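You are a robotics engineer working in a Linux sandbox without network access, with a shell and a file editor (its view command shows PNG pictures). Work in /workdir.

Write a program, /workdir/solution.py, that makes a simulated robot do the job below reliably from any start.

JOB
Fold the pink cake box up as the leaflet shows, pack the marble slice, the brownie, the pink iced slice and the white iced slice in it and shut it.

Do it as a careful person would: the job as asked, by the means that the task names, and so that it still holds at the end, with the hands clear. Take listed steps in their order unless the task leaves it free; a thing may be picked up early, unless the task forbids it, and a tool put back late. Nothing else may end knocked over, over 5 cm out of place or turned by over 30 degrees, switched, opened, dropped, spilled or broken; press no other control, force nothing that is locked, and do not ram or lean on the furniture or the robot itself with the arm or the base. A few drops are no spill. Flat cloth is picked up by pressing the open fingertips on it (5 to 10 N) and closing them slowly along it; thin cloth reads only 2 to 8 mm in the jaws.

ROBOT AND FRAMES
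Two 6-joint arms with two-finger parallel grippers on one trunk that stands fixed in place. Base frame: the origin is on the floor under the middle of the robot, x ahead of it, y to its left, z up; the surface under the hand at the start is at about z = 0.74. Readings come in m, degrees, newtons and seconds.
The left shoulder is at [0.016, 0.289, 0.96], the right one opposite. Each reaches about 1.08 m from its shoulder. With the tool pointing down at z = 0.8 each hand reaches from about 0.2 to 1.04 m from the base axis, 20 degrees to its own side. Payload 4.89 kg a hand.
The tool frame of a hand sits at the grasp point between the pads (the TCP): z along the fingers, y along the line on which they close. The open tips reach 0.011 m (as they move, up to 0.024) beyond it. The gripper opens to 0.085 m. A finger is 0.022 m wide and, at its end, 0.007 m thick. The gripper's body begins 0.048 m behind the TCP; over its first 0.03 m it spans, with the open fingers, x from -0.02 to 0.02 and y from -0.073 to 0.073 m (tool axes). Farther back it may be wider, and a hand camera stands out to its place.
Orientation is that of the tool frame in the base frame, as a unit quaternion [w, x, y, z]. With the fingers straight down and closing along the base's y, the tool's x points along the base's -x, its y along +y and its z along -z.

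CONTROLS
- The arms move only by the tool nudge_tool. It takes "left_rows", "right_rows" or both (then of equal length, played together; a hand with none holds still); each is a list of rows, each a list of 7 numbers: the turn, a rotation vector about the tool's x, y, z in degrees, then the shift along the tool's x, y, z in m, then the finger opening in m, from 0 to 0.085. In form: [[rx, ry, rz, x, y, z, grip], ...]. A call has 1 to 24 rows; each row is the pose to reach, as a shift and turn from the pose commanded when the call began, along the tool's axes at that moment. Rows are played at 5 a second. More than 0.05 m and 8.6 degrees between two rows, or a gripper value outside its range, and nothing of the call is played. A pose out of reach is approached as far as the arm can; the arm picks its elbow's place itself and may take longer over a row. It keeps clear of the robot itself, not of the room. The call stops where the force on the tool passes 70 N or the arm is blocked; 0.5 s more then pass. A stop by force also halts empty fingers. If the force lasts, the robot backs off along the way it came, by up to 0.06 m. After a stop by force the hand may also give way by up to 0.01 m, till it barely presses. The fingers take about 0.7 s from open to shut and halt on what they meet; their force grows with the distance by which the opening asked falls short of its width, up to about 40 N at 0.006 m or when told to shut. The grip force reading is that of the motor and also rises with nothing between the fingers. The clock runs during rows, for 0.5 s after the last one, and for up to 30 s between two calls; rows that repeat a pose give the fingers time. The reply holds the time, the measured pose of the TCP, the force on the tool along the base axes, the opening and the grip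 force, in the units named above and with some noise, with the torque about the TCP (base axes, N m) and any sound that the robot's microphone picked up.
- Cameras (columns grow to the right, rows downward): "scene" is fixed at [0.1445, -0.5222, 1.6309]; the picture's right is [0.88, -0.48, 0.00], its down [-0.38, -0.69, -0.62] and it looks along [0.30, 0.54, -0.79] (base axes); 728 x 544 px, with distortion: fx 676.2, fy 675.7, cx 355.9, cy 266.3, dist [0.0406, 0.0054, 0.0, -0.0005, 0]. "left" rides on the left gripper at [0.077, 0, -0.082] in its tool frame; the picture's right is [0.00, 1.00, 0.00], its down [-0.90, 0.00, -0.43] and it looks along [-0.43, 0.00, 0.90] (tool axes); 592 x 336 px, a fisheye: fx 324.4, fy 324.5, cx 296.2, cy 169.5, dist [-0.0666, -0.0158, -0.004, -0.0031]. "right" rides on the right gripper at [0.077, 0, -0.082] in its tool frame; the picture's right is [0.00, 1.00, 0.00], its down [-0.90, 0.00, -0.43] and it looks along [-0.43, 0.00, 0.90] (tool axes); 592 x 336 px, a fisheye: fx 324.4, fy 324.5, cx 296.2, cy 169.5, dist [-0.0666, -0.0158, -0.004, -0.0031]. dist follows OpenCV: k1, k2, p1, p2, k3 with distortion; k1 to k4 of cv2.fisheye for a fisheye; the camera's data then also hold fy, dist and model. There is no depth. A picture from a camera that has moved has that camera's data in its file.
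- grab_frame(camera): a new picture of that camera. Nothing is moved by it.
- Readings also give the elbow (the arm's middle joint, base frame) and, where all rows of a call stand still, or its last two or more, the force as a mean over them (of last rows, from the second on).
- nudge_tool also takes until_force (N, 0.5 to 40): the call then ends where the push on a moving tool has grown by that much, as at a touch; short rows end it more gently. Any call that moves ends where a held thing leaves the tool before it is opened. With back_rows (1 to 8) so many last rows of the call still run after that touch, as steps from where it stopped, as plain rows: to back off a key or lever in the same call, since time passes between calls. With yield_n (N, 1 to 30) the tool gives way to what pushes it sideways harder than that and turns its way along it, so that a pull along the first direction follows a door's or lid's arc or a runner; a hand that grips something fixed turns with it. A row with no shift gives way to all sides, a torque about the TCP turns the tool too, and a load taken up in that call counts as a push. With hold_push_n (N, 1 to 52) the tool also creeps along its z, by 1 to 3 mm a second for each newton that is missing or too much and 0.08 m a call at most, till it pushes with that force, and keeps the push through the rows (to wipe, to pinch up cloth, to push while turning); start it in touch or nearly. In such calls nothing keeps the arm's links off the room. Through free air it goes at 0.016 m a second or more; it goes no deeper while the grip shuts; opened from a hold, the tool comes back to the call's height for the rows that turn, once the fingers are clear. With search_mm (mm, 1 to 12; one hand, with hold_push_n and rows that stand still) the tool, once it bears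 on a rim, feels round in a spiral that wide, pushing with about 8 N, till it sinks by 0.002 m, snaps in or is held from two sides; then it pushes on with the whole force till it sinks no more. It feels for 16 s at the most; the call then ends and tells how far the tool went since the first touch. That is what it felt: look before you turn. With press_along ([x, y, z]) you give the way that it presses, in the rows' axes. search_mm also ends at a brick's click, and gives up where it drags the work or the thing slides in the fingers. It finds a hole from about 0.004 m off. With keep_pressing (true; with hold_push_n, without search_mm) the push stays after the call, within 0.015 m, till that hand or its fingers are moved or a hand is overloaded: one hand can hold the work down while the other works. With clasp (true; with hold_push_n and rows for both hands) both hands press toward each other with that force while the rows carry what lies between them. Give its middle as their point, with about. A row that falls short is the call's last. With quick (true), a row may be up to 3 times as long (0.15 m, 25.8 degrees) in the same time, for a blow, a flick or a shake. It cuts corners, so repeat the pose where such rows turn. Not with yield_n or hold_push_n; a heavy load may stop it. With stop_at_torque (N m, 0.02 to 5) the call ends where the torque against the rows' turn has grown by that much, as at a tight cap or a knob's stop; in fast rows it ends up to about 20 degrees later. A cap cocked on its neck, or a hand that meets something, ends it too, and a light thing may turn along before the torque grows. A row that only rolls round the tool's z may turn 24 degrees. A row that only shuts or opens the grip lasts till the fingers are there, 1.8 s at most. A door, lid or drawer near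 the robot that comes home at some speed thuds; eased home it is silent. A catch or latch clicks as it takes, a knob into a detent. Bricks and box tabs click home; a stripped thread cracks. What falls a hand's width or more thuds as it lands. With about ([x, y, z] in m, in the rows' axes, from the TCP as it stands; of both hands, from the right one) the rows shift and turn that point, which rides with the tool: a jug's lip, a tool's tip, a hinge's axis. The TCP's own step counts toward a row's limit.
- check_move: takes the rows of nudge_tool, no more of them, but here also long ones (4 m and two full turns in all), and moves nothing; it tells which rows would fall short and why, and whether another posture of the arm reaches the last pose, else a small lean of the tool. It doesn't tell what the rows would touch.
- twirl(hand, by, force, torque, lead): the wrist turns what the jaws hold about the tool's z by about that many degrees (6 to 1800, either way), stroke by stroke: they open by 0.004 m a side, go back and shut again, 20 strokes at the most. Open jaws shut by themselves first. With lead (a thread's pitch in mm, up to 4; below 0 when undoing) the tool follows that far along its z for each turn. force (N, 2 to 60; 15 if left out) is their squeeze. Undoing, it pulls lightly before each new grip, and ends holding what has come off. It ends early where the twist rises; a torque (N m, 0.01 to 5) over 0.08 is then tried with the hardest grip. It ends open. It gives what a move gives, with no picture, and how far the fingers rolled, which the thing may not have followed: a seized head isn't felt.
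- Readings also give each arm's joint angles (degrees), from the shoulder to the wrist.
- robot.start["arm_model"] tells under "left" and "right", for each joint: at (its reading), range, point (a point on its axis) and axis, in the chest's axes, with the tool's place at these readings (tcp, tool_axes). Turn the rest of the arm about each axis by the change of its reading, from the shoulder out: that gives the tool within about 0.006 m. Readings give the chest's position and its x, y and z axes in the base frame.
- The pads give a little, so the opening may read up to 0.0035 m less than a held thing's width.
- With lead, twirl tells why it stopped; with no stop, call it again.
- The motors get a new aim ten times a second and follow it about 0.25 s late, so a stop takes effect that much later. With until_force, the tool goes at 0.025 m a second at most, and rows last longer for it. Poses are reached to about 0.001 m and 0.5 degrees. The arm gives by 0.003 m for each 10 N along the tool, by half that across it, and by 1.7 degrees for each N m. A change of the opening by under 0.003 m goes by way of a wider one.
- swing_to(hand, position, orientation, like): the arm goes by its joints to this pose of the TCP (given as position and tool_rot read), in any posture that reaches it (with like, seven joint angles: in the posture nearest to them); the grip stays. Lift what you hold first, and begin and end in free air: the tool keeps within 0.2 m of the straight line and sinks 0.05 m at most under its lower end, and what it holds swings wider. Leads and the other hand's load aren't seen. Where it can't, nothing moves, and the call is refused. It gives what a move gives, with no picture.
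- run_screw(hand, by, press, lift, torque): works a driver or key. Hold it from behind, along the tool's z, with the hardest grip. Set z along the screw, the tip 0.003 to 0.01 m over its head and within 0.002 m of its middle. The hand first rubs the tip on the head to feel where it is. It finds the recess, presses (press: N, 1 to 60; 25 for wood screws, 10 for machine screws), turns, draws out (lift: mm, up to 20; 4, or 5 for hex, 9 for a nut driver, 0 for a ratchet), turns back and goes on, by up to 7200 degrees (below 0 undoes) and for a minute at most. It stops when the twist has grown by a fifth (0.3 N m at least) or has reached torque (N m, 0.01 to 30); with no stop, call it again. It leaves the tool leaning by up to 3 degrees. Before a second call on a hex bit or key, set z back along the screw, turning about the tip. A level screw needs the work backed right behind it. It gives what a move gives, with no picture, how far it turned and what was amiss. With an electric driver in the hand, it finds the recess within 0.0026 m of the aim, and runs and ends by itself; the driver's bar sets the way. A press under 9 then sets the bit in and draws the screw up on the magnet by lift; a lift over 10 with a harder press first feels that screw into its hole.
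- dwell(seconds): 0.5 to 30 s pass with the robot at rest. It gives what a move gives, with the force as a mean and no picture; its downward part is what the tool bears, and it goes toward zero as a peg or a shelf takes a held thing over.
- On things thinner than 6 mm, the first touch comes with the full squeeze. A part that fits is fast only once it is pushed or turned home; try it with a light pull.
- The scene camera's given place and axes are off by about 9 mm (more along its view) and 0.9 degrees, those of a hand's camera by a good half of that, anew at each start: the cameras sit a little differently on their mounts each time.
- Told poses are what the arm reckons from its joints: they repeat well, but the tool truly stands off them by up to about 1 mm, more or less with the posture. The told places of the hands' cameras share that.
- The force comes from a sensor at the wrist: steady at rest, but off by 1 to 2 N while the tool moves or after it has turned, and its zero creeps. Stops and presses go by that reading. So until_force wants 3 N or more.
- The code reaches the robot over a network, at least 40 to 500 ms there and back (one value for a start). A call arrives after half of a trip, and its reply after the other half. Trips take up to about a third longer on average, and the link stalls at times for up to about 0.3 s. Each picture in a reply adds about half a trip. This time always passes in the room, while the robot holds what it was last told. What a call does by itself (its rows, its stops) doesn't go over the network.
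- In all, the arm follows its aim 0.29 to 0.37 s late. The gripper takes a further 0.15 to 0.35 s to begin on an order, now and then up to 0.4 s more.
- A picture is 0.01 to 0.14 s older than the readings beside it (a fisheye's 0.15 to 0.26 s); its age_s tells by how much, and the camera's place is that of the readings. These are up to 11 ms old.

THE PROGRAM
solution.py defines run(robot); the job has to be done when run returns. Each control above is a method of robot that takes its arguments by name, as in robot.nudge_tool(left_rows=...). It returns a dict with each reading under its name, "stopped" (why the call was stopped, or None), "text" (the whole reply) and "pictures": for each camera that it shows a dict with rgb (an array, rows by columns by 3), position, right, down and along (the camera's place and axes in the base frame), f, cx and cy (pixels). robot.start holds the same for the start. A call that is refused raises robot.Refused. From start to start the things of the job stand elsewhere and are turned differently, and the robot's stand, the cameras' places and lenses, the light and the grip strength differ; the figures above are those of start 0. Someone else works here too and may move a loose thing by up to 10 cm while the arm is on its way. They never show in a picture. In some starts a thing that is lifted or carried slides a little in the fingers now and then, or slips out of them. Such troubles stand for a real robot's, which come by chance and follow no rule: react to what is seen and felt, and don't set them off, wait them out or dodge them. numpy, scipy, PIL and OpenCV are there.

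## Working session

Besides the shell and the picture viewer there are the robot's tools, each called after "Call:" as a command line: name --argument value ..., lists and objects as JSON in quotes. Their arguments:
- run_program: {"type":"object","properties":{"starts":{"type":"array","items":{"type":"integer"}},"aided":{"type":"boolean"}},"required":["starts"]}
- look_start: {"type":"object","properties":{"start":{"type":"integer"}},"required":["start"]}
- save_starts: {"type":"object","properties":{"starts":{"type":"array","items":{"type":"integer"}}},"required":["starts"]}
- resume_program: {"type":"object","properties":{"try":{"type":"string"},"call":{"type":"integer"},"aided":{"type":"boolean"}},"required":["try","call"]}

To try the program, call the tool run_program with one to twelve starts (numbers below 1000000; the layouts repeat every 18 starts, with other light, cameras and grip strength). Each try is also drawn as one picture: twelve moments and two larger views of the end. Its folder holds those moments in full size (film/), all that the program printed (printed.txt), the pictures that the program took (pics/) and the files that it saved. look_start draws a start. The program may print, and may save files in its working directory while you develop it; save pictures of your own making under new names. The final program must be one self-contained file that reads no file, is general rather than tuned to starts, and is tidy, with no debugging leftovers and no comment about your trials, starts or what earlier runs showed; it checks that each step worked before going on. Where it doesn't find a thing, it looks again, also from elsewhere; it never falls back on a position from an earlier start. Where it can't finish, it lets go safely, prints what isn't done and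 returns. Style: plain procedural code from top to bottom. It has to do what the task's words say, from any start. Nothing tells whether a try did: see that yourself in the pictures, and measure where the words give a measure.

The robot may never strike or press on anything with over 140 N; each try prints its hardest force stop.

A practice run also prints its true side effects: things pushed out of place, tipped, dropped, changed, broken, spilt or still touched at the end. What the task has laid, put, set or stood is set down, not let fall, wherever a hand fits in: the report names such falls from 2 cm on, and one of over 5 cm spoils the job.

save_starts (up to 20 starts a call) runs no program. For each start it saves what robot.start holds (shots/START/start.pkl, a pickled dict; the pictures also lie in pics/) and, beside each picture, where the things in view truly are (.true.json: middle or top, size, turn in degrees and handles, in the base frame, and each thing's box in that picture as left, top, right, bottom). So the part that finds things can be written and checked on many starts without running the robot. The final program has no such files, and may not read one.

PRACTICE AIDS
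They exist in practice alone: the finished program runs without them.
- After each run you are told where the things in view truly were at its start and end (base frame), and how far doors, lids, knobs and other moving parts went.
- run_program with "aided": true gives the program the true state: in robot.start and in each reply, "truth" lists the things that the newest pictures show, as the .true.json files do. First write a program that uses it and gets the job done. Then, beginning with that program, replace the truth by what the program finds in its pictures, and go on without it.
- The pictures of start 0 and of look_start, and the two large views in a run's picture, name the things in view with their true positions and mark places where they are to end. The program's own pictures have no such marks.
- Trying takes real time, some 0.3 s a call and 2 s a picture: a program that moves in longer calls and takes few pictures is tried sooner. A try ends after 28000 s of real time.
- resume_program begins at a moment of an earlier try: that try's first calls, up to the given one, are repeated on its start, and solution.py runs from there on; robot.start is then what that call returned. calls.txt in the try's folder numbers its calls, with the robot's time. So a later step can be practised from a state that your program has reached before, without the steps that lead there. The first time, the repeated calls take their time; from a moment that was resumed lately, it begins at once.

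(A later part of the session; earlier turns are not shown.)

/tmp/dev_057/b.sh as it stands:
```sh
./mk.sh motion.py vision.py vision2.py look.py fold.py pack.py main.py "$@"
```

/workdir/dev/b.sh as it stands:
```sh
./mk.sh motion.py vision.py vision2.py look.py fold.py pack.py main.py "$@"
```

```bash
cd /workdir/dev; cat vision.py look.py; cat dbg.py
```

```text
def panel(parent, hinge, out, corners):
    """A panel of the flat blank: what it hangs on, a point and the axis of its crease, and points along its outline."""
    corners = np.array([(*corner, 0.0) for corner in corners + corners[:1]])
    outline, along = [], []
    for a, b in zip(corners, corners[1:]):
        count = int(np.linalg.norm(b - a) / 0.005) + 1
        outline += [a + (b - a) * k / count for k in range(count)]
        along += [k > 0 for k in range(count)]
    return dict(parent=parent, hinge=np.array([*hinge, 0.0]), axis=np.cross([*out, 0.0], UP), outline=np.array(outline),
                along=np.array(along))


def strip(parent, near, far, half_width, far_half_width=None):
    far_half_width = far_half_width or half_width
    return panel(parent, (near, 0), (np.sign(far - near), 0),
                 [(near, half_width), (far, far_half_width), (far, -far_half_width), (near, -half_width)])


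def blank():
    top = -HALF_DEPTH - WALL
    inner = [(top - WALL_TOP, 0.0935), (-0.1732, 0.0912), (-0.1732, 0.071), (-0.1753, 0.068), (-0.1753, 0.037), (-0.1732, 0.034)]
    panels = {"base": strip(None, -HALF_DEPTH, HALF_DEPTH, HALF_WIDTH),
              "front wall": strip("base", -HALF_DEPTH, top, HALF_WIDTH),
              "wall top": strip("front wall", top, top - WALL_TOP, LID_HALF_WIDTH),
              "inner wall": panel("wall top", (top - WALL_TOP, 0), (-1, 0), inner + [(u, -v) for u, v in inner[::-1]]),
              "back wall": strip("base", HALF_DEPTH, LID_HINGE, HALF_WIDTH),
              "lid": strip("back wall", LID_HINGE, FLAP_HINGE, LID_HALF_WIDTH),
              "flap": strip("lid", FLAP_HINGE, FLAP_HINGE + FLAP, 0.088, 0.0765)}
    side = [(-EAR_HINGE, HALF_WIDTH), (-EAR_HINGE, HALF_WIDTH + WALL), (EAR_HINGE, HALF_WIDTH + WALL), (EAR_HINGE, HALF_WIDTH)]
    wing = [(0.1225, LID_HALF_WIDTH), (0.124, 0.1015), (0.128, 0.108), (0.1345, 0.1152), (0.141, 0.1207), (0.1535, 0.1287),
            (0.1725, 0.1377), (0.2165, 0.1377), (0.2335, LID_HALF_WIDTH)]
    for hand, s in SIDE.items():
        panels[hand + " side"] = panel("base", (0, s * HALF_WIDTH), (0, s), [(u, s * v) for u, v in side])
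        panels[hand + " wing"] = panel("lid", (0, s * LID_HALF_WIDTH), (0, s), [(u, s * v) for u, v in wing])
        for name, end in END.items():
            tip = EAR_HINGE + EAR[name]
            ear = [(EAR_HINGE, 0.098), (tip, 0.098), (tip, 0.137), (tip - 0.0205, 0.1469), (EAR_HINGE, 0.1469)]
            panels[f"{hand} {name} ear"] = panel(hand + " side", (end * EAR_HINGE, 0), (end, 0), [(end * u, s * v) for u, v in ear])
    return panels


PANELS = blank()
SPLITS = np.cumsum([len(part["outline"]) for part in PANELS.values()])[:-1]
ALONG = np.concatenate([part["along"] for part in PANELS.values()])
CREASED = np.concatenate([np.any([np.abs(np.cross(part["outline"] - other["hinge"], other["axis"])[:, 2]) < 1e-6
                                  for other in PANELS.values() if other is part or other["parent"] == name], axis=0)
                          for name, part in PANELS.items()])


def panel_frames(box, bend):
    """For each panel, the turn and shift that take it from the flat blank to where it stands in the base frame."""
    frames = {None: (turn(UP, box[2]), np.array([box[0], box[1], TABLE + CARD / 2]))}
    for name, part in PANELS.items():
        (rot, shift), fold = frames[part["parent"]], turn(part["axis"], bend[name])
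        frames[name] = rot @ fold, shift + rot @ (part["hinge"] - fold @ part["hinge"])
    return frames


def outlines(box, bend):
    """The panels' outlines in the base frame, on both faces of the card."""
    frames, points = panel_frames(box, bend), []
    for name, part in PANELS.items():
        rot, shift = frames[name]
        points.append(part["outline"] @ rot.T + shift + np.multiply.outer([[-CARD / 2], [CARD / 2]], rot[:, 2]))
    return np.concatenate(points, axis=1)


def view_of(hand, picture):
    view = dict(picture, hand=hand, sway=np.zeros(6), axes=np.array([picture["right"], picture["down"], picture["along"]]))
    smooth = cv2.GaussianBlur(picture["rgb"].astype(np.float32), (0, 0), 0.8)
    view["pink"] = np.log(smooth + 4) @ PINKNESS
    view["light"] = smooth[..., 1] / np.percentile(smooth[..., 1], 85)
    view["vote"] = np.where(view["pink"] > PINK, 1.0 * (view["light"] > 0.15), -1.0 * (view["light"] > 0.45)).astype(np.float32)
    return view


def project(view, points):
    """Pixels of points (base frame) in a hand camera's fisheye picture."""
    mount = state["mount"][view["hand"]] + view["sway"]
    seen = (points - view["position"]) @ (cv2.Rodrigues(mount[3:])[0] @ view["axes"]).T + mount[:3]
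    off = np.hypot(seen[..., 0], seen[..., 1]) + 1e-9
    angle = np.arctan2(off, seen[..., 2])
    near = np.minimum(angle, 1.2)
    radius = near * np.polyval([*view["dist"][::-1], 1], near ** 2) + angle - near
    return seen[..., :2] * (radius / off)[..., None] * (view["f"], view["fy"]) + (view["cx"], view["cy"])


def sample(image, pixels):
    pixels = pixels.astype(np.float32)
    return cv2.remap(image, pixels[..., 0], pixels[..., 1], cv2.INTER_LINEAR)


def shadow(view, pixels):
    """The part of the picture that the outlines cover."""
    mask = np.zeros(view["pink"].shape, np.uint8)
    for face in pixels:
        for polygon in np.split(np.round(face * 8).astype(np.int32), SPLITS):
            cv2.fillPoly(mask, [polygon], 1, shift=3)
    return mask


def stray_pink(view):
    """How much pink adjoins the model outside its outline, as a share of the model's area."""
    mask = shadow(view, project(view, outlines(state["box"], state["bend"])))
    patches = cv2.connectedComponents(np.uint8(view["vote"] > 0) | mask)[1]
    outside = np.isin(patches, patches[mask > 0]) & (cv2.dilate(mask, np.ones((7, 7))) == 0)
    return outside.sum() / max(mask.sum(), 1)


def climb(score, start, steps, rounds=5):
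    """Pattern search for the best score."""
    best, value = np.array(start, float), score(start)
    for moves in (np.diag(steps) / 2 ** k for k in range(rounds)):
        for _ in range(8):
            before = value
            for step in (*moves, *-moves):
                tried = score(best + step)
                if tried > value:
                    best, value = best + step, tried
            if value == before:
                break
    return best, value


def find_edges(view, points, reach):
    """Looks across the box's expected outline for the step from pink to the table. Gives the points that have one, the
    face of each (cut edges are not pink, so there it is the nearer face), the outward normals and the pixels found."""
    pixels = project(view, points)
    mask = shadow(view, pixels)
    normal = (np.roll(pixels[0], -1, axis=0) - np.roll(pixels[0], 1, axis=0))[:, ::-1] * (1, -1)
    normal[SPLITS - 1], normal[-1] = normal[SPLITS - 2], normal[-2]
    normal /= np.linalg.norm(normal, axis=1, keepdims=True) + 1e-9
    covered = sample(mask, pixels.mean(axis=0)[:, None] + normal[:, None] * np.array([-5, -3, 3, 5])[:, None])
    normal[covered[:, 2] > 0] *= -1
    index = np.flatnonzero(ALONG & (covered[:, 0] == covered[:, 1]) & (covered[:, 2] == covered[:, 3]) & (covered[:, 1] != covered[:, 2]))
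    if not len(index):
        return index, index, normal[index], normal[index]
    face = np.where(CREASED, (pixels * normal).sum(axis=2).argmax(axis=0),
                    np.linalg.norm(points - view["position"], axis=2).argmin(axis=0))[index]
    normal, start = normal[index], pixels[face, index]
    offsets = np.arange(-reach - 3, reach + 3.1, 0.5)
    lines = start[:, None] + normal[:, None] * offsets[:, None]
    pink, light, rows = sample(view["pink"], lines), sample(view["light"], lines), np.arange(len(index))
    at = (pink[:, 4:-8] + pink[:, 2:-10] - pink[:, 8:-4] - pink[:, 10:-2]).argmax(axis=1) + 6
    window = pink[rows[:, None], at[:, None] + np.arange(-6, 7)]
    inner, outer = window[:, :2].mean(axis=1), window[:, -2:].mean(axis=1)
    share = np.clip((window - outer[:, None]) / (inner - outer + 1e-6)[:, None], 0, 1)
    found = start + normal * (offsets[at] + (share.sum(axis=1) - 6.5) / 2)[:, None]
    good = (inner - outer > 0.2) & (outer < PINK) & (light[rows, at + 6] > 0.4) & (light[rows, at - 6] > 0.15)
    return index[good], face[good], normal[good], found[good]


def fit_box(views, loose, learn=False):
    """Fits the box's place and the loose panels' angles to the pink outline. loose gives for each panel how far its
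    angle may be from what is expected. With learn the cameras' mounts are fitted too, and each view may sway a little
    by itself. Tells how many points of the outline agree."""
    cameras = [*state["mount"].values(), *[view["sway"] for view in views]] if learn else []
    start = np.concatenate([state["box"], [state["bend"][name] for name in loose], *cameras])
    play = np.repeat([0.003, 0.004] * len(HANDS) + [0.0005, 0.0012] * len(views), 3)
    doubt = np.array([0.05, 0.05, 20, *loose.values(), *play])[:len(start)]

    def posed(off):
        values = start + off * doubt
        state["box"] = values[:3]
        state["bend"].update(zip(loose, values[3:]))
        for camera, value in zip(cameras, values[3 + len(loose):].reshape(-1, 6)):
            camera[:] = value
        return outlines(state["box"], state["bend"])

    def misfit(off):
        points = posed(off)
        return np.concatenate([((project(view, points[face, index]) - found) * normal).sum(axis=1)
                               for view, (index, face, normal, found) in zip(views, edges)] + [off * 0.7])

    off = np.zeros(len(start))
    for reach in (14, 7, 4, 3):
        edges = [find_edges(view, posed(off), reach) for view in views]
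        off = least_squares(misfit, off, loss="cauchy", f_scale=reach / 5, diff_step=1e-4, max_nfev=12).x
    return int((np.abs(misfit(off)[:-len(off)]) < 1.2).sum())


def search_box(views, loose, turns):
    """Moves the model until it covers the most pink and the least table."""
    def score(values):
        points = outlines(values[:3], {**state["bend"], **dict(zip(loose, values[3:]))})[1:]
        off = (values[3:] - expected) / list(loose.values())
        return sum((view["vote"] * shadow(view, project(view, points))).sum() for view in views) - 8 * off @ off

    expected = np.array([state["bend"][name] for name in loose])
    starts = [np.concatenate([state["box"] + (0, 0, degrees), expected]) for degrees in turns]
    best = max((climb(score, start, [0.024, 0.024, 12, *loose.values()]) for start in starts), key=lambda found: found[1])[0]
    state["box"] = best[:3]
    state["bend"].update(zip(loose, best[3:]))


def picture(hand):
    return view_of(hand, state["robot"].grab_frame(camera=hand)["pictures"][hand])


def look_from(**ways):
    """Takes the hands along their ways, lets them settle and gives their cameras' views."""
    with suppress(Blocked):
        move(**ways)
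    wait(0.5)
    for hand in ways:
        if np.linalg.norm(measured(hand)[0] - state["aim"][hand][0]) > 0.0015:
            state["aim"][hand] = (measured(hand)[0], *state["aim"][hand][1:])
    return [picture(hand) for hand in ways]


def watching(hand, aside=0.0):
    """Pose from which the hand's camera sees the whole box."""
    return tool(hand, (0.05, SIDE[hand] * (0.1 + aside), 0.25), None, (0, SIDE[hand] * (11 + 100 * aside)), OPEN)


def match_box(views, expected=None, turns=(0,)):
    """Brings the model up to date, both from where it was and by a wide search, and keeps the better. expected: the
    angles that the last step should have given its panels. Tells whether the box was made out."""
    def fitted(angles, wide):
        state["box"], state["bend"] = box, {**bend, **angles}
        if wide:
            search_box(views, unsure, turns)
        agreeing = fit_box(views, {**loose, **unsure})
        state["box"][2] = (state["box"][2] + 180) % 360 - 180
        return agreeing * (max(map(stray_pink, views)) < 0.15), state["box"], state["bend"]

    box, bend, unsure = state["box"], state["bend"], dict.fromkeys(expected or (), 30.0)
    loose = {name: 4.0 for name, angle in bend.items() if angle > 5 and name not in state["fixed"]}
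    for angles in (expected, {}) if expected else ({},):
        agreeing, state["box"], state["bend"] = max(fitted(angles, False), fitted(angles, True), key=lambda fit: fit[0])
        if agreeing > 45 * len(views):
            return True
    state["box"], state["bend"] = box, bend
    return False


def inspect(expected=None):
    """Both hands rise and look at the box."""
    for aside in (0.0, 0.1, 0.05):
        views = look_from(**{hand: way_over(hand, watching(hand, aside), 0.2) for hand in HANDS})
        if match_box(views, expected, (0,) if aside == 0 else (0, -40, 40)):
            return
    raise Trouble("the box is out of sight")


def box_stayed(hand):
    """Looks with a watching hand whether the box is still where it was."""
    before, bend = state["box"], dict(state["bend"])
    state["fixed"], fixed = set(PANELS), state["fixed"]
    seen = match_box([picture(hand)])
    stayed = seen and np.linalg.norm((state["box"] - before) / (0.004, 0.004, 2.5)) < 1
    state.update(bend=bend, fixed=fixed, box=before if stayed else state["box"])
    return stayed


def find_blank():
    for x, y in ((0.5, 0.24), (0.45, 0.08), (0.55, 0.38), (0.62, 0.15)):
        views = look_from(left=[room_pose("left", x, y, 0.3)], right=[room_pose("right", 0.45, -0.26, 0.28)])
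        state["box"] = np.array([x - 0.06, y - 0.06, 0.0])
        if match_box(views[:1], turns=range(0, 360, 40)):
            return
    raise Trouble("the blank was not found")


def calibrate():
    """Learns how the hand cameras sit on their mounts, from views of the flat blank from several sides."""
    views = []
    for u, height, yaw in ((0.0, 0.17, 0), (-0.05, 0.2, 90), (0.11, 0.17, 140), (0.18, 0.2, 90), (0.05, 0.27, 90)):
        x, y, _ = in_room((u, 0, 0))
        views += look_from(**{hand: [room_pose(hand, x, y + SIDE[hand] * 0.11, height, -SIDE[hand] * yaw)] for hand in HANDS})
    match_box(views)
    if fit_box(views, {}, True) < 60 * len(views):
        raise Trouble("the blank's outline was not made out")
    return views


import sys, pickle
MOCK = False
TR, CALLS, LOG = {}, [0], []
def ab(n):
    n = n.replace('pink cake box ', '').replace('lid wing', 'wing').replace('lid flap', 'flap')
    return ''.join(w[0] for w in n.split()) if ' ' in n else n
def log(*a):
    if not MOCK:
        with open('log.txt', 'a') as f: f.write(' '.join(str(x) for x in a).replace(', ', ',') + '\n')
def where():
    f, names = sys._getframe(2), []
    while f:
        if f.f_code.co_name not in ('go', 'move', 'g', 'wait', 'run', 'real_run', 'press', 'picture', '<listcomp>', 'look_from', 'fold', 'attempt', 'fold_box', 'pack_box', 'wrapped') and f.f_globals is globals(): names.append(f.f_code.co_name)
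        f = f.f_back
    return '/'.join(names[::-1][-2:])
LAST = {}
def truth_line(r, all_=False):
    s = ''
    for t in sorted(r.get('truth') or [], key=lambda t: t['name']):
        TR[t['name']] = t; n = t['name']
        if 'now' in t: v = '%.0f' % (t['now'] + 0.01)
        elif 'centre' in t and 'leaflet' not in n and 'crock' not in n:
            v = '%s/%.0f/t%.0f' % (np.round(in_box(np.array(t['centre'])) * 1000).astype(int).tolist(), (t['yaw'] + 180 - state['box'][2]) % 180 - 90, t['tilt'])
        else: continue
        key = v if 'now' in t else (tuple(t['centre']), t['yaw'], t['tilt'])
        if LAST.get(n, '0') != key: s += ' %s=%s' % ('box' if n == 'pink cake box' else ab(n), v)
        LAST[n] = key
    return s
class Wrap:
    def __init__(s, robot): s.robot = robot
    def __getattr__(s, k):
        f = getattr(s.robot, k)
        if k not in ('nudge_tool', 'dwell', 'grab_frame'): return f
        def g(**a):
            CALLS[0] += 1; w = where()
            if MOCK: s.robot.tag = w
            r = f(**a)
            if MOCK: return r
            t = '%d %s' % (CALLS[0], w)
            if k == 'grab_frame': t += ' pic ' + a['camera']
            else:
                t += ' t%.0f%s' % (r['clock'], ' STOP(%s)' % r['stopped'][11:90].replace('(right hand)','').replace('(left hand)','')[:50] if r['stopped'] else '')
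                for h in HANDS:
                    F = box_axes().T @ np.array(r[h + '_ft_force'])
                    if h + '_rows' in a:
                        q = r[h + '_tool_rot']; R = Rotation.from_quat([*q[1:], q[0]]).as_matrix(); gw = r[h + '_gripper_width']
                        t += ' %s%s g%.1f' % (h[0].upper(), np.round(in_box(np.array(r[h + '_position']) + R[:, 2] * tip_reach(min(gw, 0.085))) * 1000, 1).tolist(), gw * 1000)
                        if r[h + '_grip_force'] > 3 and gw > 0.002: t += '/%.0fN' % r[h + '_grip_force']
                    if np.abs(F).max() > 2.5: t += ' F%s%s' % (h[0], np.round(F).astype(int).tolist())
                if r['right_grip_force'] > 3 and r['right_gripper_width'] > 0.03:
                    q = r['right_tool_rot']; R = Rotation.from_quat([*q[1:], q[0]]).as_matrix()
                    for T in r.get('truth') or []:
                        d = R.T @ (np.array(T.get('centre', [9, 9, 9])) - r['right_position'])
                        if T['name'] in SLICES and np.linalg.norm(d) < 0.04: t += ' HELD%s' % np.round(d * 1000).astype(int).tolist()
                t += ''.join(' <%s>' % l[:70] for l in r['text'].split('\n') if l and not l.startswith(('clock', 'left', 'right', 'chest', 'truth', 'stops so far', 'stopped')) and 'as was asked' not in l)
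            log(t + ' |' + truth_line(r))
            return r
        return g
def traced(name, after):
    f = globals()[name]
    def wrapped(*a, **k):
        r = f(*a, **k); after(r, *a, **k); return r
    globals()[name] = wrapped
def after_match(r, views, unsure=(), turns=None):
    unsure = unsure or ()
    T = {ab(n): t['now'] for n, t in TR.items() if 'now' in t}
    e = np.round(in_box(np.array(TR['pink cake box']['centre']))[:2] * 1000, 1).tolist() if 'pink cake box' in TR else ''
    log('   MATCH', len(views), r, FITS[-2:], np.round(state['box'], 4).tolist(), 'true at', e, ' '.join('%s=%.0f(%s)' % (ab(n), a, '%.0f' % T[ab(n)] if ab(n) in T else '?') for n, a in state['bend'].items() if abs(a) > 1 or n in unsure) if len(views) > 1 else '')
def after_slice(r, view, name, near, reach):
    T = TR.get(name)
    log('   SLICE', name, reach, None if r is None else np.round(r, 3).tolist(), 'err', np.round(np.r_[(r[:2] - T['centre'][:2]) * 1000, (r[2] - T['yaw']) % 180 - 90], 1).tolist() if T and r is not None else '')
def after_inspect(r, *a):
    if not MOCK:
        pickle.dump({k: v for k, v in state.items() if k not in ('robot', 'reply')}, open('state_%03d.pkl' % CALLS[0], 'wb')); log('   SAVED', CALLS[0])
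FITS = []
traced('fit_box', lambda r, *a: FITS.append(r)); traced('match_box', after_match); traced('find_slice', after_slice); traced('inspect', after_inspect)
real_run = run
def run(robot):
    real_run(Wrap(robot))
```

```bash
cd /workdir/dev; cat fold.py; cat ev.py; cat gen.py; cat mkset.py; cat res.py
```

```text
def release(hand, opening=0.045):
    opened = gripping(state["aim"][hand], opening)
    go(hand, *[opened] * 3, backed(opened, 0.07))


def pinch(hand, pose):
    """Closes the jaws on the card, if the other hand sees that the box has not been moved. Tells whether they hold it."""
    ready = gripping(pose, 0.045)
    go(hand, *way_over(hand, backed(ready, 0.07), 0.22))
    if not box_stayed(OTHER[hand]):
        return False
    go(hand, ready, *[pose] * 4)
    if CARD / 2 < state["reply"][hand + "_gripper_width"] < 0.012:
        return True
    release(hand)
    return False


def pinching_front(v=-0.03, height=0.022):
    return tool("right", (-HALF_DEPTH + WALL_TOP / 2, v, height))


def carry_box():
    """Draws the box to its place by the locked front wall."""
    if pinch("right", pinching_front()):
        state["box"] = state["place"].copy()
        go("right", pinching_front(), step=0.015)
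        release("right")


def slide_blank():
    """Both hands press on the blank and carry it along the table to its place."""
    spots = {"left": (0.185, 0.112), "right": (0.01, -0.05)}
    move(**{hand: way_over(hand, pressing_pose(hand, spots[hand], gap=0.14), 0.14) for hand in HANDS})
    if not box_stayed("left"):
        return
    move(**{hand: [pressing_pose(hand, spots[hand], gap=0.002)] for hand in HANDS})
    move(push=14, **{hand: [state["aim"][hand]] * 5 for hand in HANDS})
    start, change, ways = state["box"], state["place"] - state["box"], {hand: [] for hand in HANDS}
    steps = int(np.clip((np.hypot(*change[:2]) + abs(change[2]) * 0.003) / 0.006, 1, 24))
    for k in range(1, steps + 1):
        state["box"] = start + change * k / steps
        for hand in HANDS:
            place, rot, grip = pressing_pose(hand, spots[hand])
            ways[hand].append((np.array([*place[:2], state["aim"][hand][0][2]]), rot, grip))
    move(push=14, **ways)


def bring_to_place(leeway=(0.02, 0.02, 8)):
    for _ in range(6):
        if (np.abs(state["box"] - state["place"]) < leeway).all():
            return
        attempt(carry_box if "front wall" in state["fixed"] else slide_blank)
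        inspect()
    raise Trouble("the box could not be brought to its place")


def hold(hand, place, force=HOLD_FORCE):
    """Pins the box to the table at place(), while the other hand watches that the box has not been moved."""
    for _ in range(4):
        bring_to_place()
        pose = place()
        go(hand, *way_over(hand, raised(pose, 0.09), 0.2 if state["bend"]["back wall"] > 15 else 0.09))
        if box_stayed(OTHER[hand]):
            go(hand, shifted(pose, UP * 0.012), pose)
            press_down(hand, force)
            if box_stayed(OTHER[hand]):
                return
        inspect()
    raise Trouble("the box could not be held")


def hold_flat(hand, spot, lean):
    hold(hand, lambda: pressing_pose(hand, spot, None, lean, 0.001))


def take(hand, place):
    for _ in range(4):
        bring_to_place()
        if pinch(hand, place()):
            return
        inspect()
    raise Trouble("the box could not be taken hold of")


def peel(hand, hinge, out, length, yaw=None):
    """Raises a flat panel by friction: the fingertip is pushed against its edge and follows the edge's arc."""
    hinge, out = np.array([*hinge, 0.0]), np.array([*out, 0.0])
    lean = -out[:2] * 1.5
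    beside = hinge + out * (length + TIP_HALF_WIDTH + 0.005)
    go(hand, *way_over(hand, tool(hand, beside + UP * 0.003, yaw, lean)))
    go(hand, tool(hand, beside - UP * 0.003, yaw, lean), step=0.001, until_force=3.5)
    go(hand, shifted(state["aim"][hand], -UP * 0.0003))
    press(hand, -out, 10)
    felt = (in_box(measured(hand)[0] + measured(hand)[1][:, 2] * tip_reach(0)) - hinge) @ out - length - TIP_HALF_WIDTH + 0.0005
    state["box"] = state["box"] + box_axes() @ out * np.clip(felt, -0.004, 0.004)
    start, radius = state["aim"][hand], length - 0.0035
    go(hand, *[shifted(start, box_axes() @ (out * radius * (cos(a) - 1) + UP * radius * sin(a)))
               for a in (3, 7, 12, 20, 28, 36, 45)])
    clear = hinge + out * (length + TIP_HALF_WIDTH + 0.0085)
    go(hand, tool(hand, clear + UP * 0.032, yaw), tool(hand, clear + UP * 0.004, yaw))


def crease(hand, name, hinge, out, length, angle, seconds):
    """Pushes a panel over to angle with the fingers' narrow side, holds it there and lets it back."""
    def at(a):
        if a <= 90:
            reach, height = length * cos(a), max(0.004, length * sin(a) - 0.012 + 0.005 * a / 90)
        else:
            reach, height = (length - 0.007) * cos(a), (length - 0.007) * sin(a) + 0.002 * sin(a - 90)
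        return tool(hand, (*np.array(hinge) + np.array(out) * (reach + TIP_HALF_WIDTH), height))

    start = max(15, state["bend"][name] - 25)
    if start > 15:
        go(hand, *way_over(hand, at(start)))
    else:
        peel(hand, hinge, out, length)
    go(hand, *[at(a) for a in np.linspace(start, angle, int((angle - start) / 11) + 2)])
    wait(seconds)
    go(hand, *[at(a) for a in np.linspace(angle, 70, 5)[1:]], raised(at(60), length + 0.023))


def fold_side(hand, extra):
    s = SIDE[hand]
    hold_flat(OTHER[hand], (0, -s * 0.04), (0, -s * 25))
    crease(hand, hand + " side", (0, s * HALF_WIDTH), (0, s), WALL, 142 + extra, 6)


def fold_ear(hand, end, angle, seconds):
    """Swings an ear in, past its place, and lets it back. end: 1 at the back, -1 at the front. The finger slides up on
    the way, which keeps the ear's tip off the floor."""
    s = SIDE[hand]

    def at(a, height=None):
        height = height or np.interp(a, (30, 105), (0.022, 0.036))
        hinge = np.array([end * EAR_HINGE, s * (HALF_WIDTH + np.interp(a, (90, 150), (0.003, 0.009))), height])
        along, outer = np.array([end * cos(a), -s * sin(a), 0]), np.array([end * sin(a), s * cos(a), 0])
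        radius = np.interp(a, (0, 90, 150), (0.048, 0.036, 0.038))
        return tool(hand, hinge + along * radius + outer * (TIP_HALF_WIDTH * abs(cos(a)) + 0.016 * abs(sin(a))))

    go(hand, *way_over(hand, at(-18), 0.08), *[at(a) for a in (*np.linspace(0, 75, 6), *np.linspace(90, angle, 5))])
    wait(seconds)
    go(hand, *[at(a, 0.037) for a in np.linspace(angle, 60, 7)[1:]], raised(at(60, 0.037), 0.08))


def fold_ears(hand, extra):
    s = SIDE[hand]
    hold_flat(OTHER[hand], (0, -s * 0.04), (0, -s * 25))
    for name, angle, seconds in (("front", 154, 1), ("back", 163, 3)):
        if not in_place(f"{hand} {name} ear"):
            fold_ear(hand, END[name], angle + extra / 2, seconds + extra / 4)
    outside, upright = (tool(hand, (0, s * (HALF_WIDTH + TIP_HALF_WIDTH + gap), 0.036)) for gap in (0.03, 0.002))
    go(hand, *way_over(hand, outside, 0.08), upright, upright, outside)


def way(angle):
    """Direction of a front panel that has been raised by this angle."""
    return np.array([-cos(angle), 0, sin(angle)])


def on_inner_wall(wall, bend, distance):
    return (np.array([-HALF_DEPTH, 0, CARD / 2]) + way(wall) * WALL + way(wall + bend / 2) * WALL_TOP
            + way(wall + bend) * distance + way(wall + bend - 90) * CARD / 2)


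def leading_finger(spot, normal, spin, lean, grip=0.05):
    """The right hand's finger that is to go inside stands over spot, with its nearest corner in the plane there."""
    axes = box_axes().T @ tool("right", spot, 180 - spin, (lean, 0))[1]
    stand_off = TIP_HALF_WIDTH * abs(axes[:, 0] @ normal) + PAD / 2 * abs(axes[:, 1] @ normal)
    return tool("right", spot + normal * stand_off + axes[:, 1] * (grip + PAD) / 2, 180 - spin, (lean, 0), grip)


def on_edge(wall, bend, depth, lean=0):
    return leading_finger(on_inner_wall(wall, bend, INNER_WALL) - way(90 + lean) * depth, way(lean), 0, lean)


def on_face(wall, bend, distance, spin=90, lean=-12, grip=0.05):
    return leading_finger(on_inner_wall(wall, bend, distance), way(wall + bend - 90), spin, lean, grip)


def raise_front():
    """Creases the inner wall, shovels the fingers in under it and pushes near the crease, which raises the front wall."""
    ready = shifted(on_edge(0, 12, 0.01), box_axes() @ way(0) * 0.009)
    if sum(state["bend"][name] for name in FRONT) < 20:
        peel("right", (-HALF_DEPTH - WALL - WALL_TOP / 2, 0.0), (-1, 0), INNER_WALL + WALL_TOP / 2, 180)
    else:
        go("right", *way_over("right", ready, 0.13))
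    go("right", *[ready] * 4)
    go("right", *[on_edge(*a) for a in ((0, 12, 0.01), (1, 20, 0.012), (2, 30, 0.014), (4, 41, 0.015), (7, 53, 0.016),
                                        (10, 65, 0.017), (12, 76, 0.018))], step=0.007)
    go("right", on_edge(8, 64, 0.025, -16), on_edge(8, 56, 0.031, -28))
    go("right", *[on_face(*a) for a in ((18, 60, 0.021, 0, -24), (27, 62, 0.02, 0, -18), (36, 63, 0.02, 0))], step=0.006)
    go("right", *[on_face(*a) for a in ((43, 64, 0.02, 25), (50, 65, 0.02, 55), (57, 67, 0.021))], step=0.006)


def roll_front():
    """Rolls the inner wall down over the ears and pinches it to the front wall. Tells whether the jaws hold both."""
    go("right", *[on_face(*a) for a in ((63, 70, 0.021), (68, 77, 0.022), (71, 87, 0.025))], step=0.005)
    for wall, bend, distance, lean, grip in ((73, 98, 0.03, -12, 0.046), (75, 108, 0.034, -10, 0.04), (78, 116, 0.035, -8, 0.036),
                                             (85, 124, 0.036, -4, 0.033), (89, 135, 0.036, 0, 0.0295),
                                             (89, 150, 0.036, 0, 0.0225), (89, 165, 0.035, 0, 0.0145)):
        go("right", *[on_face(wall, bend, distance, 90, lean, grip)] * 2)
    go("right", *[pinching_front(0, 0.013)] * 4)
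    return 0.004 < state["reply"]["right_gripper_width"] < 0.011


def latch_front():
    """The left hand presses on the wall's top while the right pinches and lets go, till the tabs click into their slots."""
    shut = pinching_front(0, 0.013)
    top = shifted(pressing_pose("left", (-HALF_DEPTH + 0.003, 0.078), 0, (0, 32)), UP * (WALL + 0.006))
    go("left", raised(state["aim"]["left"], 0.07), tool("left", (0.01, 0.085, 0.08), -45, (8, 30)), shifted(top, UP * 0.015), top)
    press_down("left", 12)
    go("right", *[gripping(shut, 0.01)] * 3)
    for force in (24, 14, 32, 8):
        press_down("left", force)
        go("right", *[shut] * 3)
        press_down("left", 46)
        go("right", *[gripping(shut, 0.025)] * 3)
        if state["heard"].count("click") >= 2:
            break
    go("left", raised(state["aim"]["left"], 0.08), tool("left", (0, 0.17, 0.11)))


def fold_front():
    """Tells whether the front wall was heard to lock."""
    state["heard"] = ""
    hold_flat("left", (0.042, 0), (32, 0))
    if state["bend"]["front wall"] < 30:
        raise_front()
    else:
        go("right", *way_over("right", on_face(57, 50, 0.021), 0.13))
    if roll_front():
        latch_front()
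    else:
        go("right", *[gripping(state["aim"]["right"], 0.05)] * 3)
        go("right", raised(state["aim"]["right"], 0.12))
    return "click" in state["heard"]


def on_panel(name, tip, rot, angles=None):
    """Pose of shut fingers that is given in the flat blank and has moved with a panel. angles: if not as they are now."""
    turned, shift = panel_frames(state["box"], {**state["bend"], **(angles or {})})[name]
    return turned @ (tip - rot[:, 2] * tip_reach(0)) + shift, turned @ rot, 0.0


def pinching(hand, name, spot, slant, angles=None):
    """The jaws reach in over the flap's edge and close on a panel. slant: degrees of the wrist toward the hand's side."""
    s = SIDE[hand]
    across, inward = np.array([-sin(slant), s * cos(slant), 0]), -np.array([cos(slant), s * sin(slant), 0])
    return on_panel(name, np.array([*spot, 0]), np.column_stack([across, np.cross(inward, across), inward]), angles)


def raise_back(extra):
    """The right hand tips the box by its front wall till the left can take the lid's corner and swing the back wall up."""
    def tipped(degrees):
        pivot, rot = in_room((-HALF_DEPTH, 0, 0)), turn(box_axes()[:, 1], -degrees)
        place, axes, grip = pinching_front()
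        return pivot + rot @ (place - pivot), rot @ axes, grip

    def corner(back):
        return pinching("left", "lid", (0.205, 0.052), 58, {"back wall": back, "lid": 0})

    take("right", pinching_front)
    tip = np.linspace(0, max(0.0, 24 - 0.6 * state["bend"]["back wall"]), 5)
    go("right", *map(tipped, tip))
    ready = gripping(corner(36), 0.065)
    go("left", *way_over("left", backed(ready, 0.075), 0.2), ready)
    go("right", *map(tipped, tip[::-1]))
    go("left", *[corner(36)] * 4)
    go("left", *map(corner, np.linspace(36, 90, 10)))
    wait(5 + extra)
    go("left", *map(corner, np.linspace(90, 45, 8)))
    release("left")
    release("right")


def push_over(hand, name, hinge, length, rot, angle, seconds):
    """The fingers get under the edge of a panel that hangs on the lid, push it over to angle and let it back."""
    def toward(a):
        return np.cross(UP, axis) * cos(a) + UP * sin(a)

    def at(a):
        lean = np.clip(90 - a, 0, 35)
        corner = length * toward(a) - np.interp(a, (55, 90), (0.014, 0.008)) * toward(max(a, 55)) + CARD * toward(a - 90)
        return on_panel("lid", (*hinge, 0) + corner + TIP_HALF_WIDTH * toward(-lean), turn(axis, -lean) @ rot @ DOWN)

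    axis, start = PANELS[name]["axis"], state["bend"][name] - 20
    go(hand, *way_over(hand, shifted(at(start), box_axes() @ toward(0) * 0.025), 0.22), at(start))
    go(hand, *map(at, np.linspace(start, angle, 20)))
    wait(seconds)
    go(hand, *map(at, np.linspace(angle, 55, 8)), backed(at(55), 0.04))


def fold_wing(hand, extra):
    s, holder = SIDE[hand], OTHER[hand]
    take(holder, lambda: pinching(holder, "lid", (0.221, -s * 0.045), 49))
    push_over(hand, hand + " wing", (0.196, s * LID_HALF_WIDTH), WING, turn(UP, -90 * s), 163 + extra / 2, 5 + extra / 2)
    release(holder)


def fold_flap(extra):
    """The flap is creased only lightly: its spring against the front wall keeps the lid shut."""
    def on_wing(angles=None):
        return on_panel("right wing", np.array([0.17, -LID_HALF_WIDTH - 0.014, 0]),
                        turn((1, 0, 0), 90) @ DOWN, angles)

    take("right", on_wing)
    go("right", on_wing({"right wing": 78}))
    push_over("left", "flap", (FLAP_HINGE, -0.02), FLAP, turn((-1, 0, 0), 22), 126 + extra, 2)
    go("right", on_wing())
    release("right")


def shut_lid():
    """The right hand pins the front wall. The left pushes the lid up from behind, hooks the flap in with one finger while
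    the other bears on the lid, and presses the lid home."""
    def rising(slope):
        return way(180 - slope)

    def corner(back, lid):
        return np.array([HALF_DEPTH, 0.03, CARD / 2]) + rising(back) * WALL + rising(back + lid) * LID

    def on_lid(back, lid, distance, lean, spin=90, grip=0.0):
        """The rear fingertip's foremost edge touches the lid so far below the flap's crease."""
        normal = rising(back + lid - 90)
        spot = corner(back, lid) - rising(back + lid) * distance + normal * CARD / 2
        if grip:
            return tool("left", spot + rising(180 - lean) * grip / 2, None, (lean, 0), grip)
        edge, tilt = TIP_HALF_WIDTH * cos(spin) + PAD * sin(spin), 180 - back - lid - lean
        return tool("left", spot + (normal * abs(sin(tilt)) - rising(back + lid) * cos(tilt)) * edge, -spin, (lean, 0))

    def behind(back, lid):
        if back + lid > 90:
            return on_lid(back, lid, 0.012, (back + lid - 90) * 0.8, 0)
        return tool("left", corner(back, lid) + (TIP_HALF_WIDTH + 0.001, 0, -0.012), 0)

    def tucking(back, lid, flap, grip=0.048, distance=0.024):
        rear = np.sqrt(grip ** 2 - (distance * sin(flap)) ** 2) - distance * cos(flap)
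        return on_lid(back, lid, rear, 180 - back - lid - np.degrees(np.arcsin(distance * sin(flap) / grip)), 90, grip)

    hold("right", lambda: tool("right", (-HALF_DEPTH - 0.0055, -0.045, WALL + CARD + 0.002), 0, (-22, -12)), 20)
    start, rest = min(state["bend"]["back wall"], 60) - 12, np.clip(state["bend"]["lid"], 0, 50)
    go("left", *way_over("left", behind(start, rest), 0.22))
    go("left", *[behind(back, rest) for back in np.linspace(start, 90, 8)])
    go("left", *[behind(90, lid) for lid in np.linspace(rest, 50, 7)[1:]])
    go("left", *[on_lid(90, 50, 0.012, 40, spin) for spin in (30, 60, 90)])
    go("left", *[on_lid(90, 50, 0.028, 38, 90, 0.048)] * 3)
    go("left", *[tucking(*a) for a in ((89, 52, 55), (88, 54, 72), (86, 57, 88))], step=0.01)
    go("left", *[tucking(*a) for a in ((85, 61, 100), (84, 66, 108), (84, 72, 109))], step=0.01)
    go("left", tucking(84, 81, 107), step=0.006)
    go("left", *[on_lid(87, 77, 0.046, lean, 90, 0.06) for lean in (-12, -6, 0, 6, 12)])
    go("left", *[on_lid(*a, 0.046, 15, 90, 0.06) for a in ((88, 82), (89, 87), (90, 92))], step=0.004)
    wait(3)
    go("left", raised(state["aim"]["left"], 0.12))
import sys,pickle,os,time,numpy as np,cv2
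from multiprocessing import Pool
cv2.setNumThreads(1)
exec(open('motion.py').read()+open('vision.py').read()+open(os.environ.get('V','vision2.py')).read())
S=pickle.load(open('set.pkl','rb'))
def corners(t,z=0.0115):
    return np.array([t[0]+turn(UP,t[1])@(a*0.03,b*0.017,c*z) for a in(-1,1) for b in(-1,1) for c in(-1,1)])
def setup(s):
    state.update(mount=s['mount'],box=s['box'],slices={},fixed=set()); return view_of('right',s['pic'])
def gap(a,b):
    pa=np.array([a[0][:2]+turn(UP,a[1])[:2,:2]@(x,y) for x in np.linspace(-.03,.03,7) for y in np.linspace(-.017,.017,5)])
    q=np.abs((pa-b[0][:2])@turn(UP,b[1])[:2,:2])-(.03,.017); return np.linalg.norm(np.maximum(q,0),axis=1).min()
def job(i):
    s=S[i]; v=setup(s); out=[]; rng=np.random.default_rng(i)
    for n,t in s['T'].items():
        px=project(v,corners(t)); seen=(px>4).all() and (px[:,0]<588).all() and (px[:,1]<330).all() and not ((px[:,1]>222)&((np.abs(px[:,0]-296)>72))).any() and np.hypot(*(px-(296,169)).T).max()<270
        up=t[2]<4 and t[0][2]<0.7575
        near=min([gap(t,o)-(0.012 if o[2]>4 or o[0][2]>0.758 else 0) for m,o in s['T'].items() if m!=n]+[1])
        tool_xy=v['position'][:2]-0.077*v['down'][:2]/-np.linalg.norm(v['down'][:2])
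        if s['tag']=='survey': c,reach=tool_xy+(0,0.02),0.14
        else:
            c,reach=t[0][:2]+rng.normal(size=2)*0.008,0.04
            if np.hypot(*(t[0][:2]-tool_xy))>0.1: c=tool_xy+rng.normal(size=2)*0.005
        inreach=np.hypot(*(t[0][:2]-c))<reach-0.005
        kind=('free' if near>0.02 else 'close' if near>=0 else 'piled') if up and seen and inreach else 'tumbled' if seen and inreach else 'away'
        if kind=='free' and over_box(t[0],0): kind='free'
        if over_box(t[0],0) and s['id'][:3]!='062' and kind in('free','close'): kind='box'
        r=find_slice(v,n,c,reach)
        if r is None: res='none'; e=None
        else:
            e=np.r_[turn(UP,t[1])[:2,:2].T@(r[:2]-t[0][:2])*1000,(r[2]-t[1]+90)%180-90]
            res='ok' if np.hypot(*e[:2])<(9 if s['tag']=='survey' else 6) and (abs(e[2])<8 or not up) else 'rough' if np.hypot(*e[:2])<22 else 'FALSE'
        out.append((i,n,s['tag'],kind,res,e))
    return out
if __name__=='__main__':
    t0=time.time(); R=sum(Pool(2).map(job,range(0,len(S),int(os.environ.get('K',1))),8),[]); pickle.dump(R,open('/tmp/R.pkl','wb'))
    for n in SLICES:
        print(n[:6].ljust(6),' | '.join(k+' '+'/'.join(str(sum(r[1]==n and r[3]==k and r[4]==x for r in R)) for x in('ok','rough','none','FALSE')) for k in('free','close','box','piled','tumbled','away')))
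        E=np.array([r[5] for r in R if r[1]==n and r[4]=='ok' and r[2]!='survey' and r[3] in('free','close','box')]); print('       rms',np.sqrt((E**2).mean(0)).round(1))
    print('%.0f s'%(time.time()-t0))


def run(robot):
    begin(Wrap(robot))
    rng = np.random.default_rng(int(robot.start["left_position"][0] * 1e6 + robot.start["right_position"][1] * -1e5) % 100000)
    DATA = []
    def snap(tag, name):
        wait(0.5)
        r = state["robot"].grab_frame(camera="right")
        DATA.append(dict(tag=tag, name=name, pic=r["pictures"]["right"], mount=state["mount"], box=state["box"], tray=state["tray"],
                         truth={n: dict(TR[n]) for n in SLICES if n in TR}, shown=[t["name"] for t in r["truth"]]))
    def true(name):
        t = TR[name]; return np.array([*t["centre"][:2], t["yaw"] + 90])
    find_things(); make_room()
    tray = state["tray"]
    def survey(name):
        go("right", *way_over("right", room_pose("right", tray[0] + rng.normal() * 0.02, tray[1] + rng.normal() * 0.03 + 0.02, 0.22), 0.22)); snap("survey", name)
    go("left", watching("left", 0.14)); survey(None)
    for k in range(14):
        name = SLICES[k % 4]; p = true(name); top = TR[name]["centre"][2] - TABLE - 0.004
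        held = False
        for spin, size in ((0, 0.06), (90, 0.034)):
            q = p + (0, 0, spin)
            go("right", *way_over("right", grasping(q, top + 0.035, size + 0.016), 0.09))
            if go("right", grasping(q, top, size + 0.016), step=0.006, until_force=6):
                go("right", *[grasping(q, top, size - 0.004)] * 4)
                held = state["reply"]["right_grip_force"] > 4
            go("right", raised(state["aim"]["right"], 0.075), step=0.02)
            if held: break
        if held:
            other = true(SLICES[(k + rng.integers(1, 4)) % 4]); mode = rng.integers(4)
            for _ in range(50):
                if mode == 0:
                    to = np.array([*tray + rng.uniform((-0.09, -0.05), (0.09, 0.16)), rng.uniform(0, 180)])
                elif mode == 1:
                    to = other + (*rng.uniform(-0.035, 0.035, 2), rng.normal() * 25)
                else:
                    off = (rng.uniform(-0.02, 0.02), rng.choice([-1, 1]) * rng.uniform(0.036, 0.055)) if mode == 2 else (rng.choice([-1, 1]) * rng.uniform(0.062, 0.075), rng.uniform(-0.02, 0.02))
                    to = other + (*turn(UP, other[2])[:2, :2] @ off, rng.normal() * 6)
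                if to[0] > 0.3 and np.hypot(*(to[:2] - tray)) < 0.17: break
            else:
                to = p
            go("right", grasping(to + (0, 0, spin), 0.075, size - 0.004))
            go("right", grasping(to + (0, 0, spin), 0.058 if mode < 2 else 0.04, size - 0.004), step=0.008, until_force=4)
            go("right", *[gripping(state["aim"]["right"], 0.085)] * 3)
            log("DROP", name, mode)
        survey(name)
        for nm, height in ((name, 0.075), (SLICES[(k + rng.integers(1, 4)) % 4], rng.choice([0.075, 0.1, 0.125]))):
            go("right", *way_over("right", grasping(true(nm) + rng.normal(size=3) * (0.008, 0.008, 6) + (0, 0, 90 * (rng.random() < 0.2)), height), 0.1)); snap("hover", nm)
        log("NOW", name, TR[name]["centre"], TR[name]["tilt"])
    pickle.dump(DATA, open("data.pkl", "wb"))
    print(" ".join("%.0f/%.0f" % (d["truth"][d["name"]]["tilt"], (d["truth"][d["name"]]["centre"][2] - TABLE) * 1000) for d in DATA[1:] if d["tag"] == "survey"))
"""Gathers slice pictures with truth into one list."""
import re,glob
from sv import *
S=[]
for f in sorted(glob.glob('/workdir/runs/0[6-9]*/data.pkl')):
    for k,d in enumerate(pickle.load(open(f,'rb'))):
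        T={n:(np.array(t['centre']),t['yaw']+90,t['tilt']) for n,t in d['truth'].items()}
        S.append(dict(id=f"{f.split('/')[-2]}/{k}",pic=d['pic'],mount=d['mount'],box=d['box'],tray=d['tray'],T=T,tag=d['tag'],name=d['name']))
for run in [r.split('/')[-1] for r in sorted(glob.glob('/workdir/runs/05[467]_*')+glob.glob('/workdir/runs/048_*')+glob.glob('/workdir/runs/06[3-9]_*')+glob.glob('/workdir/runs/0[7-9]?_*'))]:
    try: L=open(f'/workdir/runs/{run}/log.txt').read().split('\n'); P=pics(run)
    except Exception as e: print(run,e); continue
    if not glob.glob(f'/workdir/runs/{run}/state_*.pkl') or glob.glob(f'/workdir/runs/{run}/data.pkl'): continue
    T={}; box=np.zeros(3); first=None
    for l in L:
        m=re.match(r'   MATCH \d+ True \[.*?\] (\[.*?\])',l)
        if m: box=np.array(eval(m[1]))
        for a,c,y,t in re.findall(r' (ms|brownie|pis|wis)=(\[.*?\])/(-?\d+)/t(\d+)',l):
            state['box']=box; T[dict(zip(('ms','brownie','pis','wis'),SLICES))[a]]=(in_room(np.array(eval(c))/1000),float(y)+box[2],float(t))
        if first is None and len(T)==4: first=np.mean([t[0][:2] for t in T.values()],0)
        m=re.match(r'(\d+) (\S+) pic right',l)
        if m and re.search('hover_over|lies_in|sightings',m[2]) and first is not None:
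            v=load(run,int(m[1])); pic={k:v[k] for k in v if k not in('hand','sway','axes','pink','light','vote')}
            S.append(dict(id=f'{run}/{m[1]}',pic=pic,mount=state['mount'],box=state['box'],tray=first,T=dict(T),tag='box' if 'lies' in m[2] else 'survey' if 'sight' in m[2] else 'hover',name=None))
pickle.dump(S,open('/workdir/dev/set.pkl','wb')); print(len(S),{t:sum(s['tag']==t for s in S) for t in('box','survey','hover')})
"""res.py 'plan' run:call ... builds a solution.py that carries on from saved states (development only)."""
import sys,pickle,base64,os
S={}
for a in sys.argv[2:]:
    run,n=a.split(':'); n=int(n); t=float([l for l in open(f'/workdir/runs/{run}/calls.txt') if l.split()[0]==str(n)][0].split()[1])
    st=pickle.load(open(f'/workdir/runs/{run}/state_{n:03d}.pkl','rb')); st['heard']=''; S[t]=(n,st)
plan='\n'.join('        '+l for l in sys.argv[1].split('\n'))
open('/workdir/dev/_res.py','w').write(f'''
import base64
def run(robot):
    S = pickle.loads(base64.b64decode({base64.b64encode(pickle.dumps(S))!r}))
    n, st = S[min(S, key=lambda t: abs(t - robot.start['clock']))]; CALLS[0] = n
    state.clear(); state.update(st); state['robot'] = Wrap(robot); wait(0.5)
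    try:
{plan}
    except Trouble as trouble:
        print('Not done:', trouble)
''')
os.system('cd /workdir/dev; ./b.sh dbg.py _res.py')
```

```bash
cd /workdir/dev; ./b.sh; cat mk.sh; grep -c truth ../solution.py; wc -l ../solution.py; cat sm.sh
```

```text
#!/bin/sh
cd /workdir/dev; cat "$@" > ../solution.py
0
1165 ../solution.py
#!/bin/bash
# short summary of runs: stops, sounds, and the angles after each inspection
for d in "$@"; do echo "== $d $(cat ../runs/$d/printed.txt 2>/dev/null | tail -2 | cut -c1-200)"; python3 - "$d" <<'P'
import sys,re
last={};out=[];step=''
for l in open(f'/workdir/runs/{sys.argv[1]}/log.txt'):
    w=l.split()
    if w[0].isdigit():
        n=w[0]
        if 'STOP' in l and 'as much' not in l: out.append(f"\n  {n} {w[1]} "+re.search(r'STOP\(.*?\)',l)[0]+' '.join(re.findall(r'<.*?>',l))+'\n ')
        elif '<' in l: out.append(f"[{n} {w[1].split('/')[-1]} "+' '.join(re.findall(r'<(.*?)>',l))+']')
    elif w[0]=='MATCH' and w[1]=='2':
        A=dict((k,(int(a),t)) for k,a,t in re.findall(r'(\w+)=(-?\d+)\((.*?)\)',l))
        ch=[f"{k}={a}"+(f"({t})" if t!='?' and abs(int(t)-a)>3 else '') for k,(a,t) in A.items() if abs(last.get(k,0)-a)>4]
        last.update({k:a for k,(a,t) in A.items()})
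        out.append(f"{n}:"+','.join(ch)+('' if w[2]=='True' else '!UNSEEN'))
    elif w[0]=='MATCH' and w[2]!='True': out.append(f'{n}:unseen1')
    elif w[0]=='SLICE' and 'None' in l: out.append(f'{n}:no-{w[1]}')
print(' ',' '.join(out))
P
done
```

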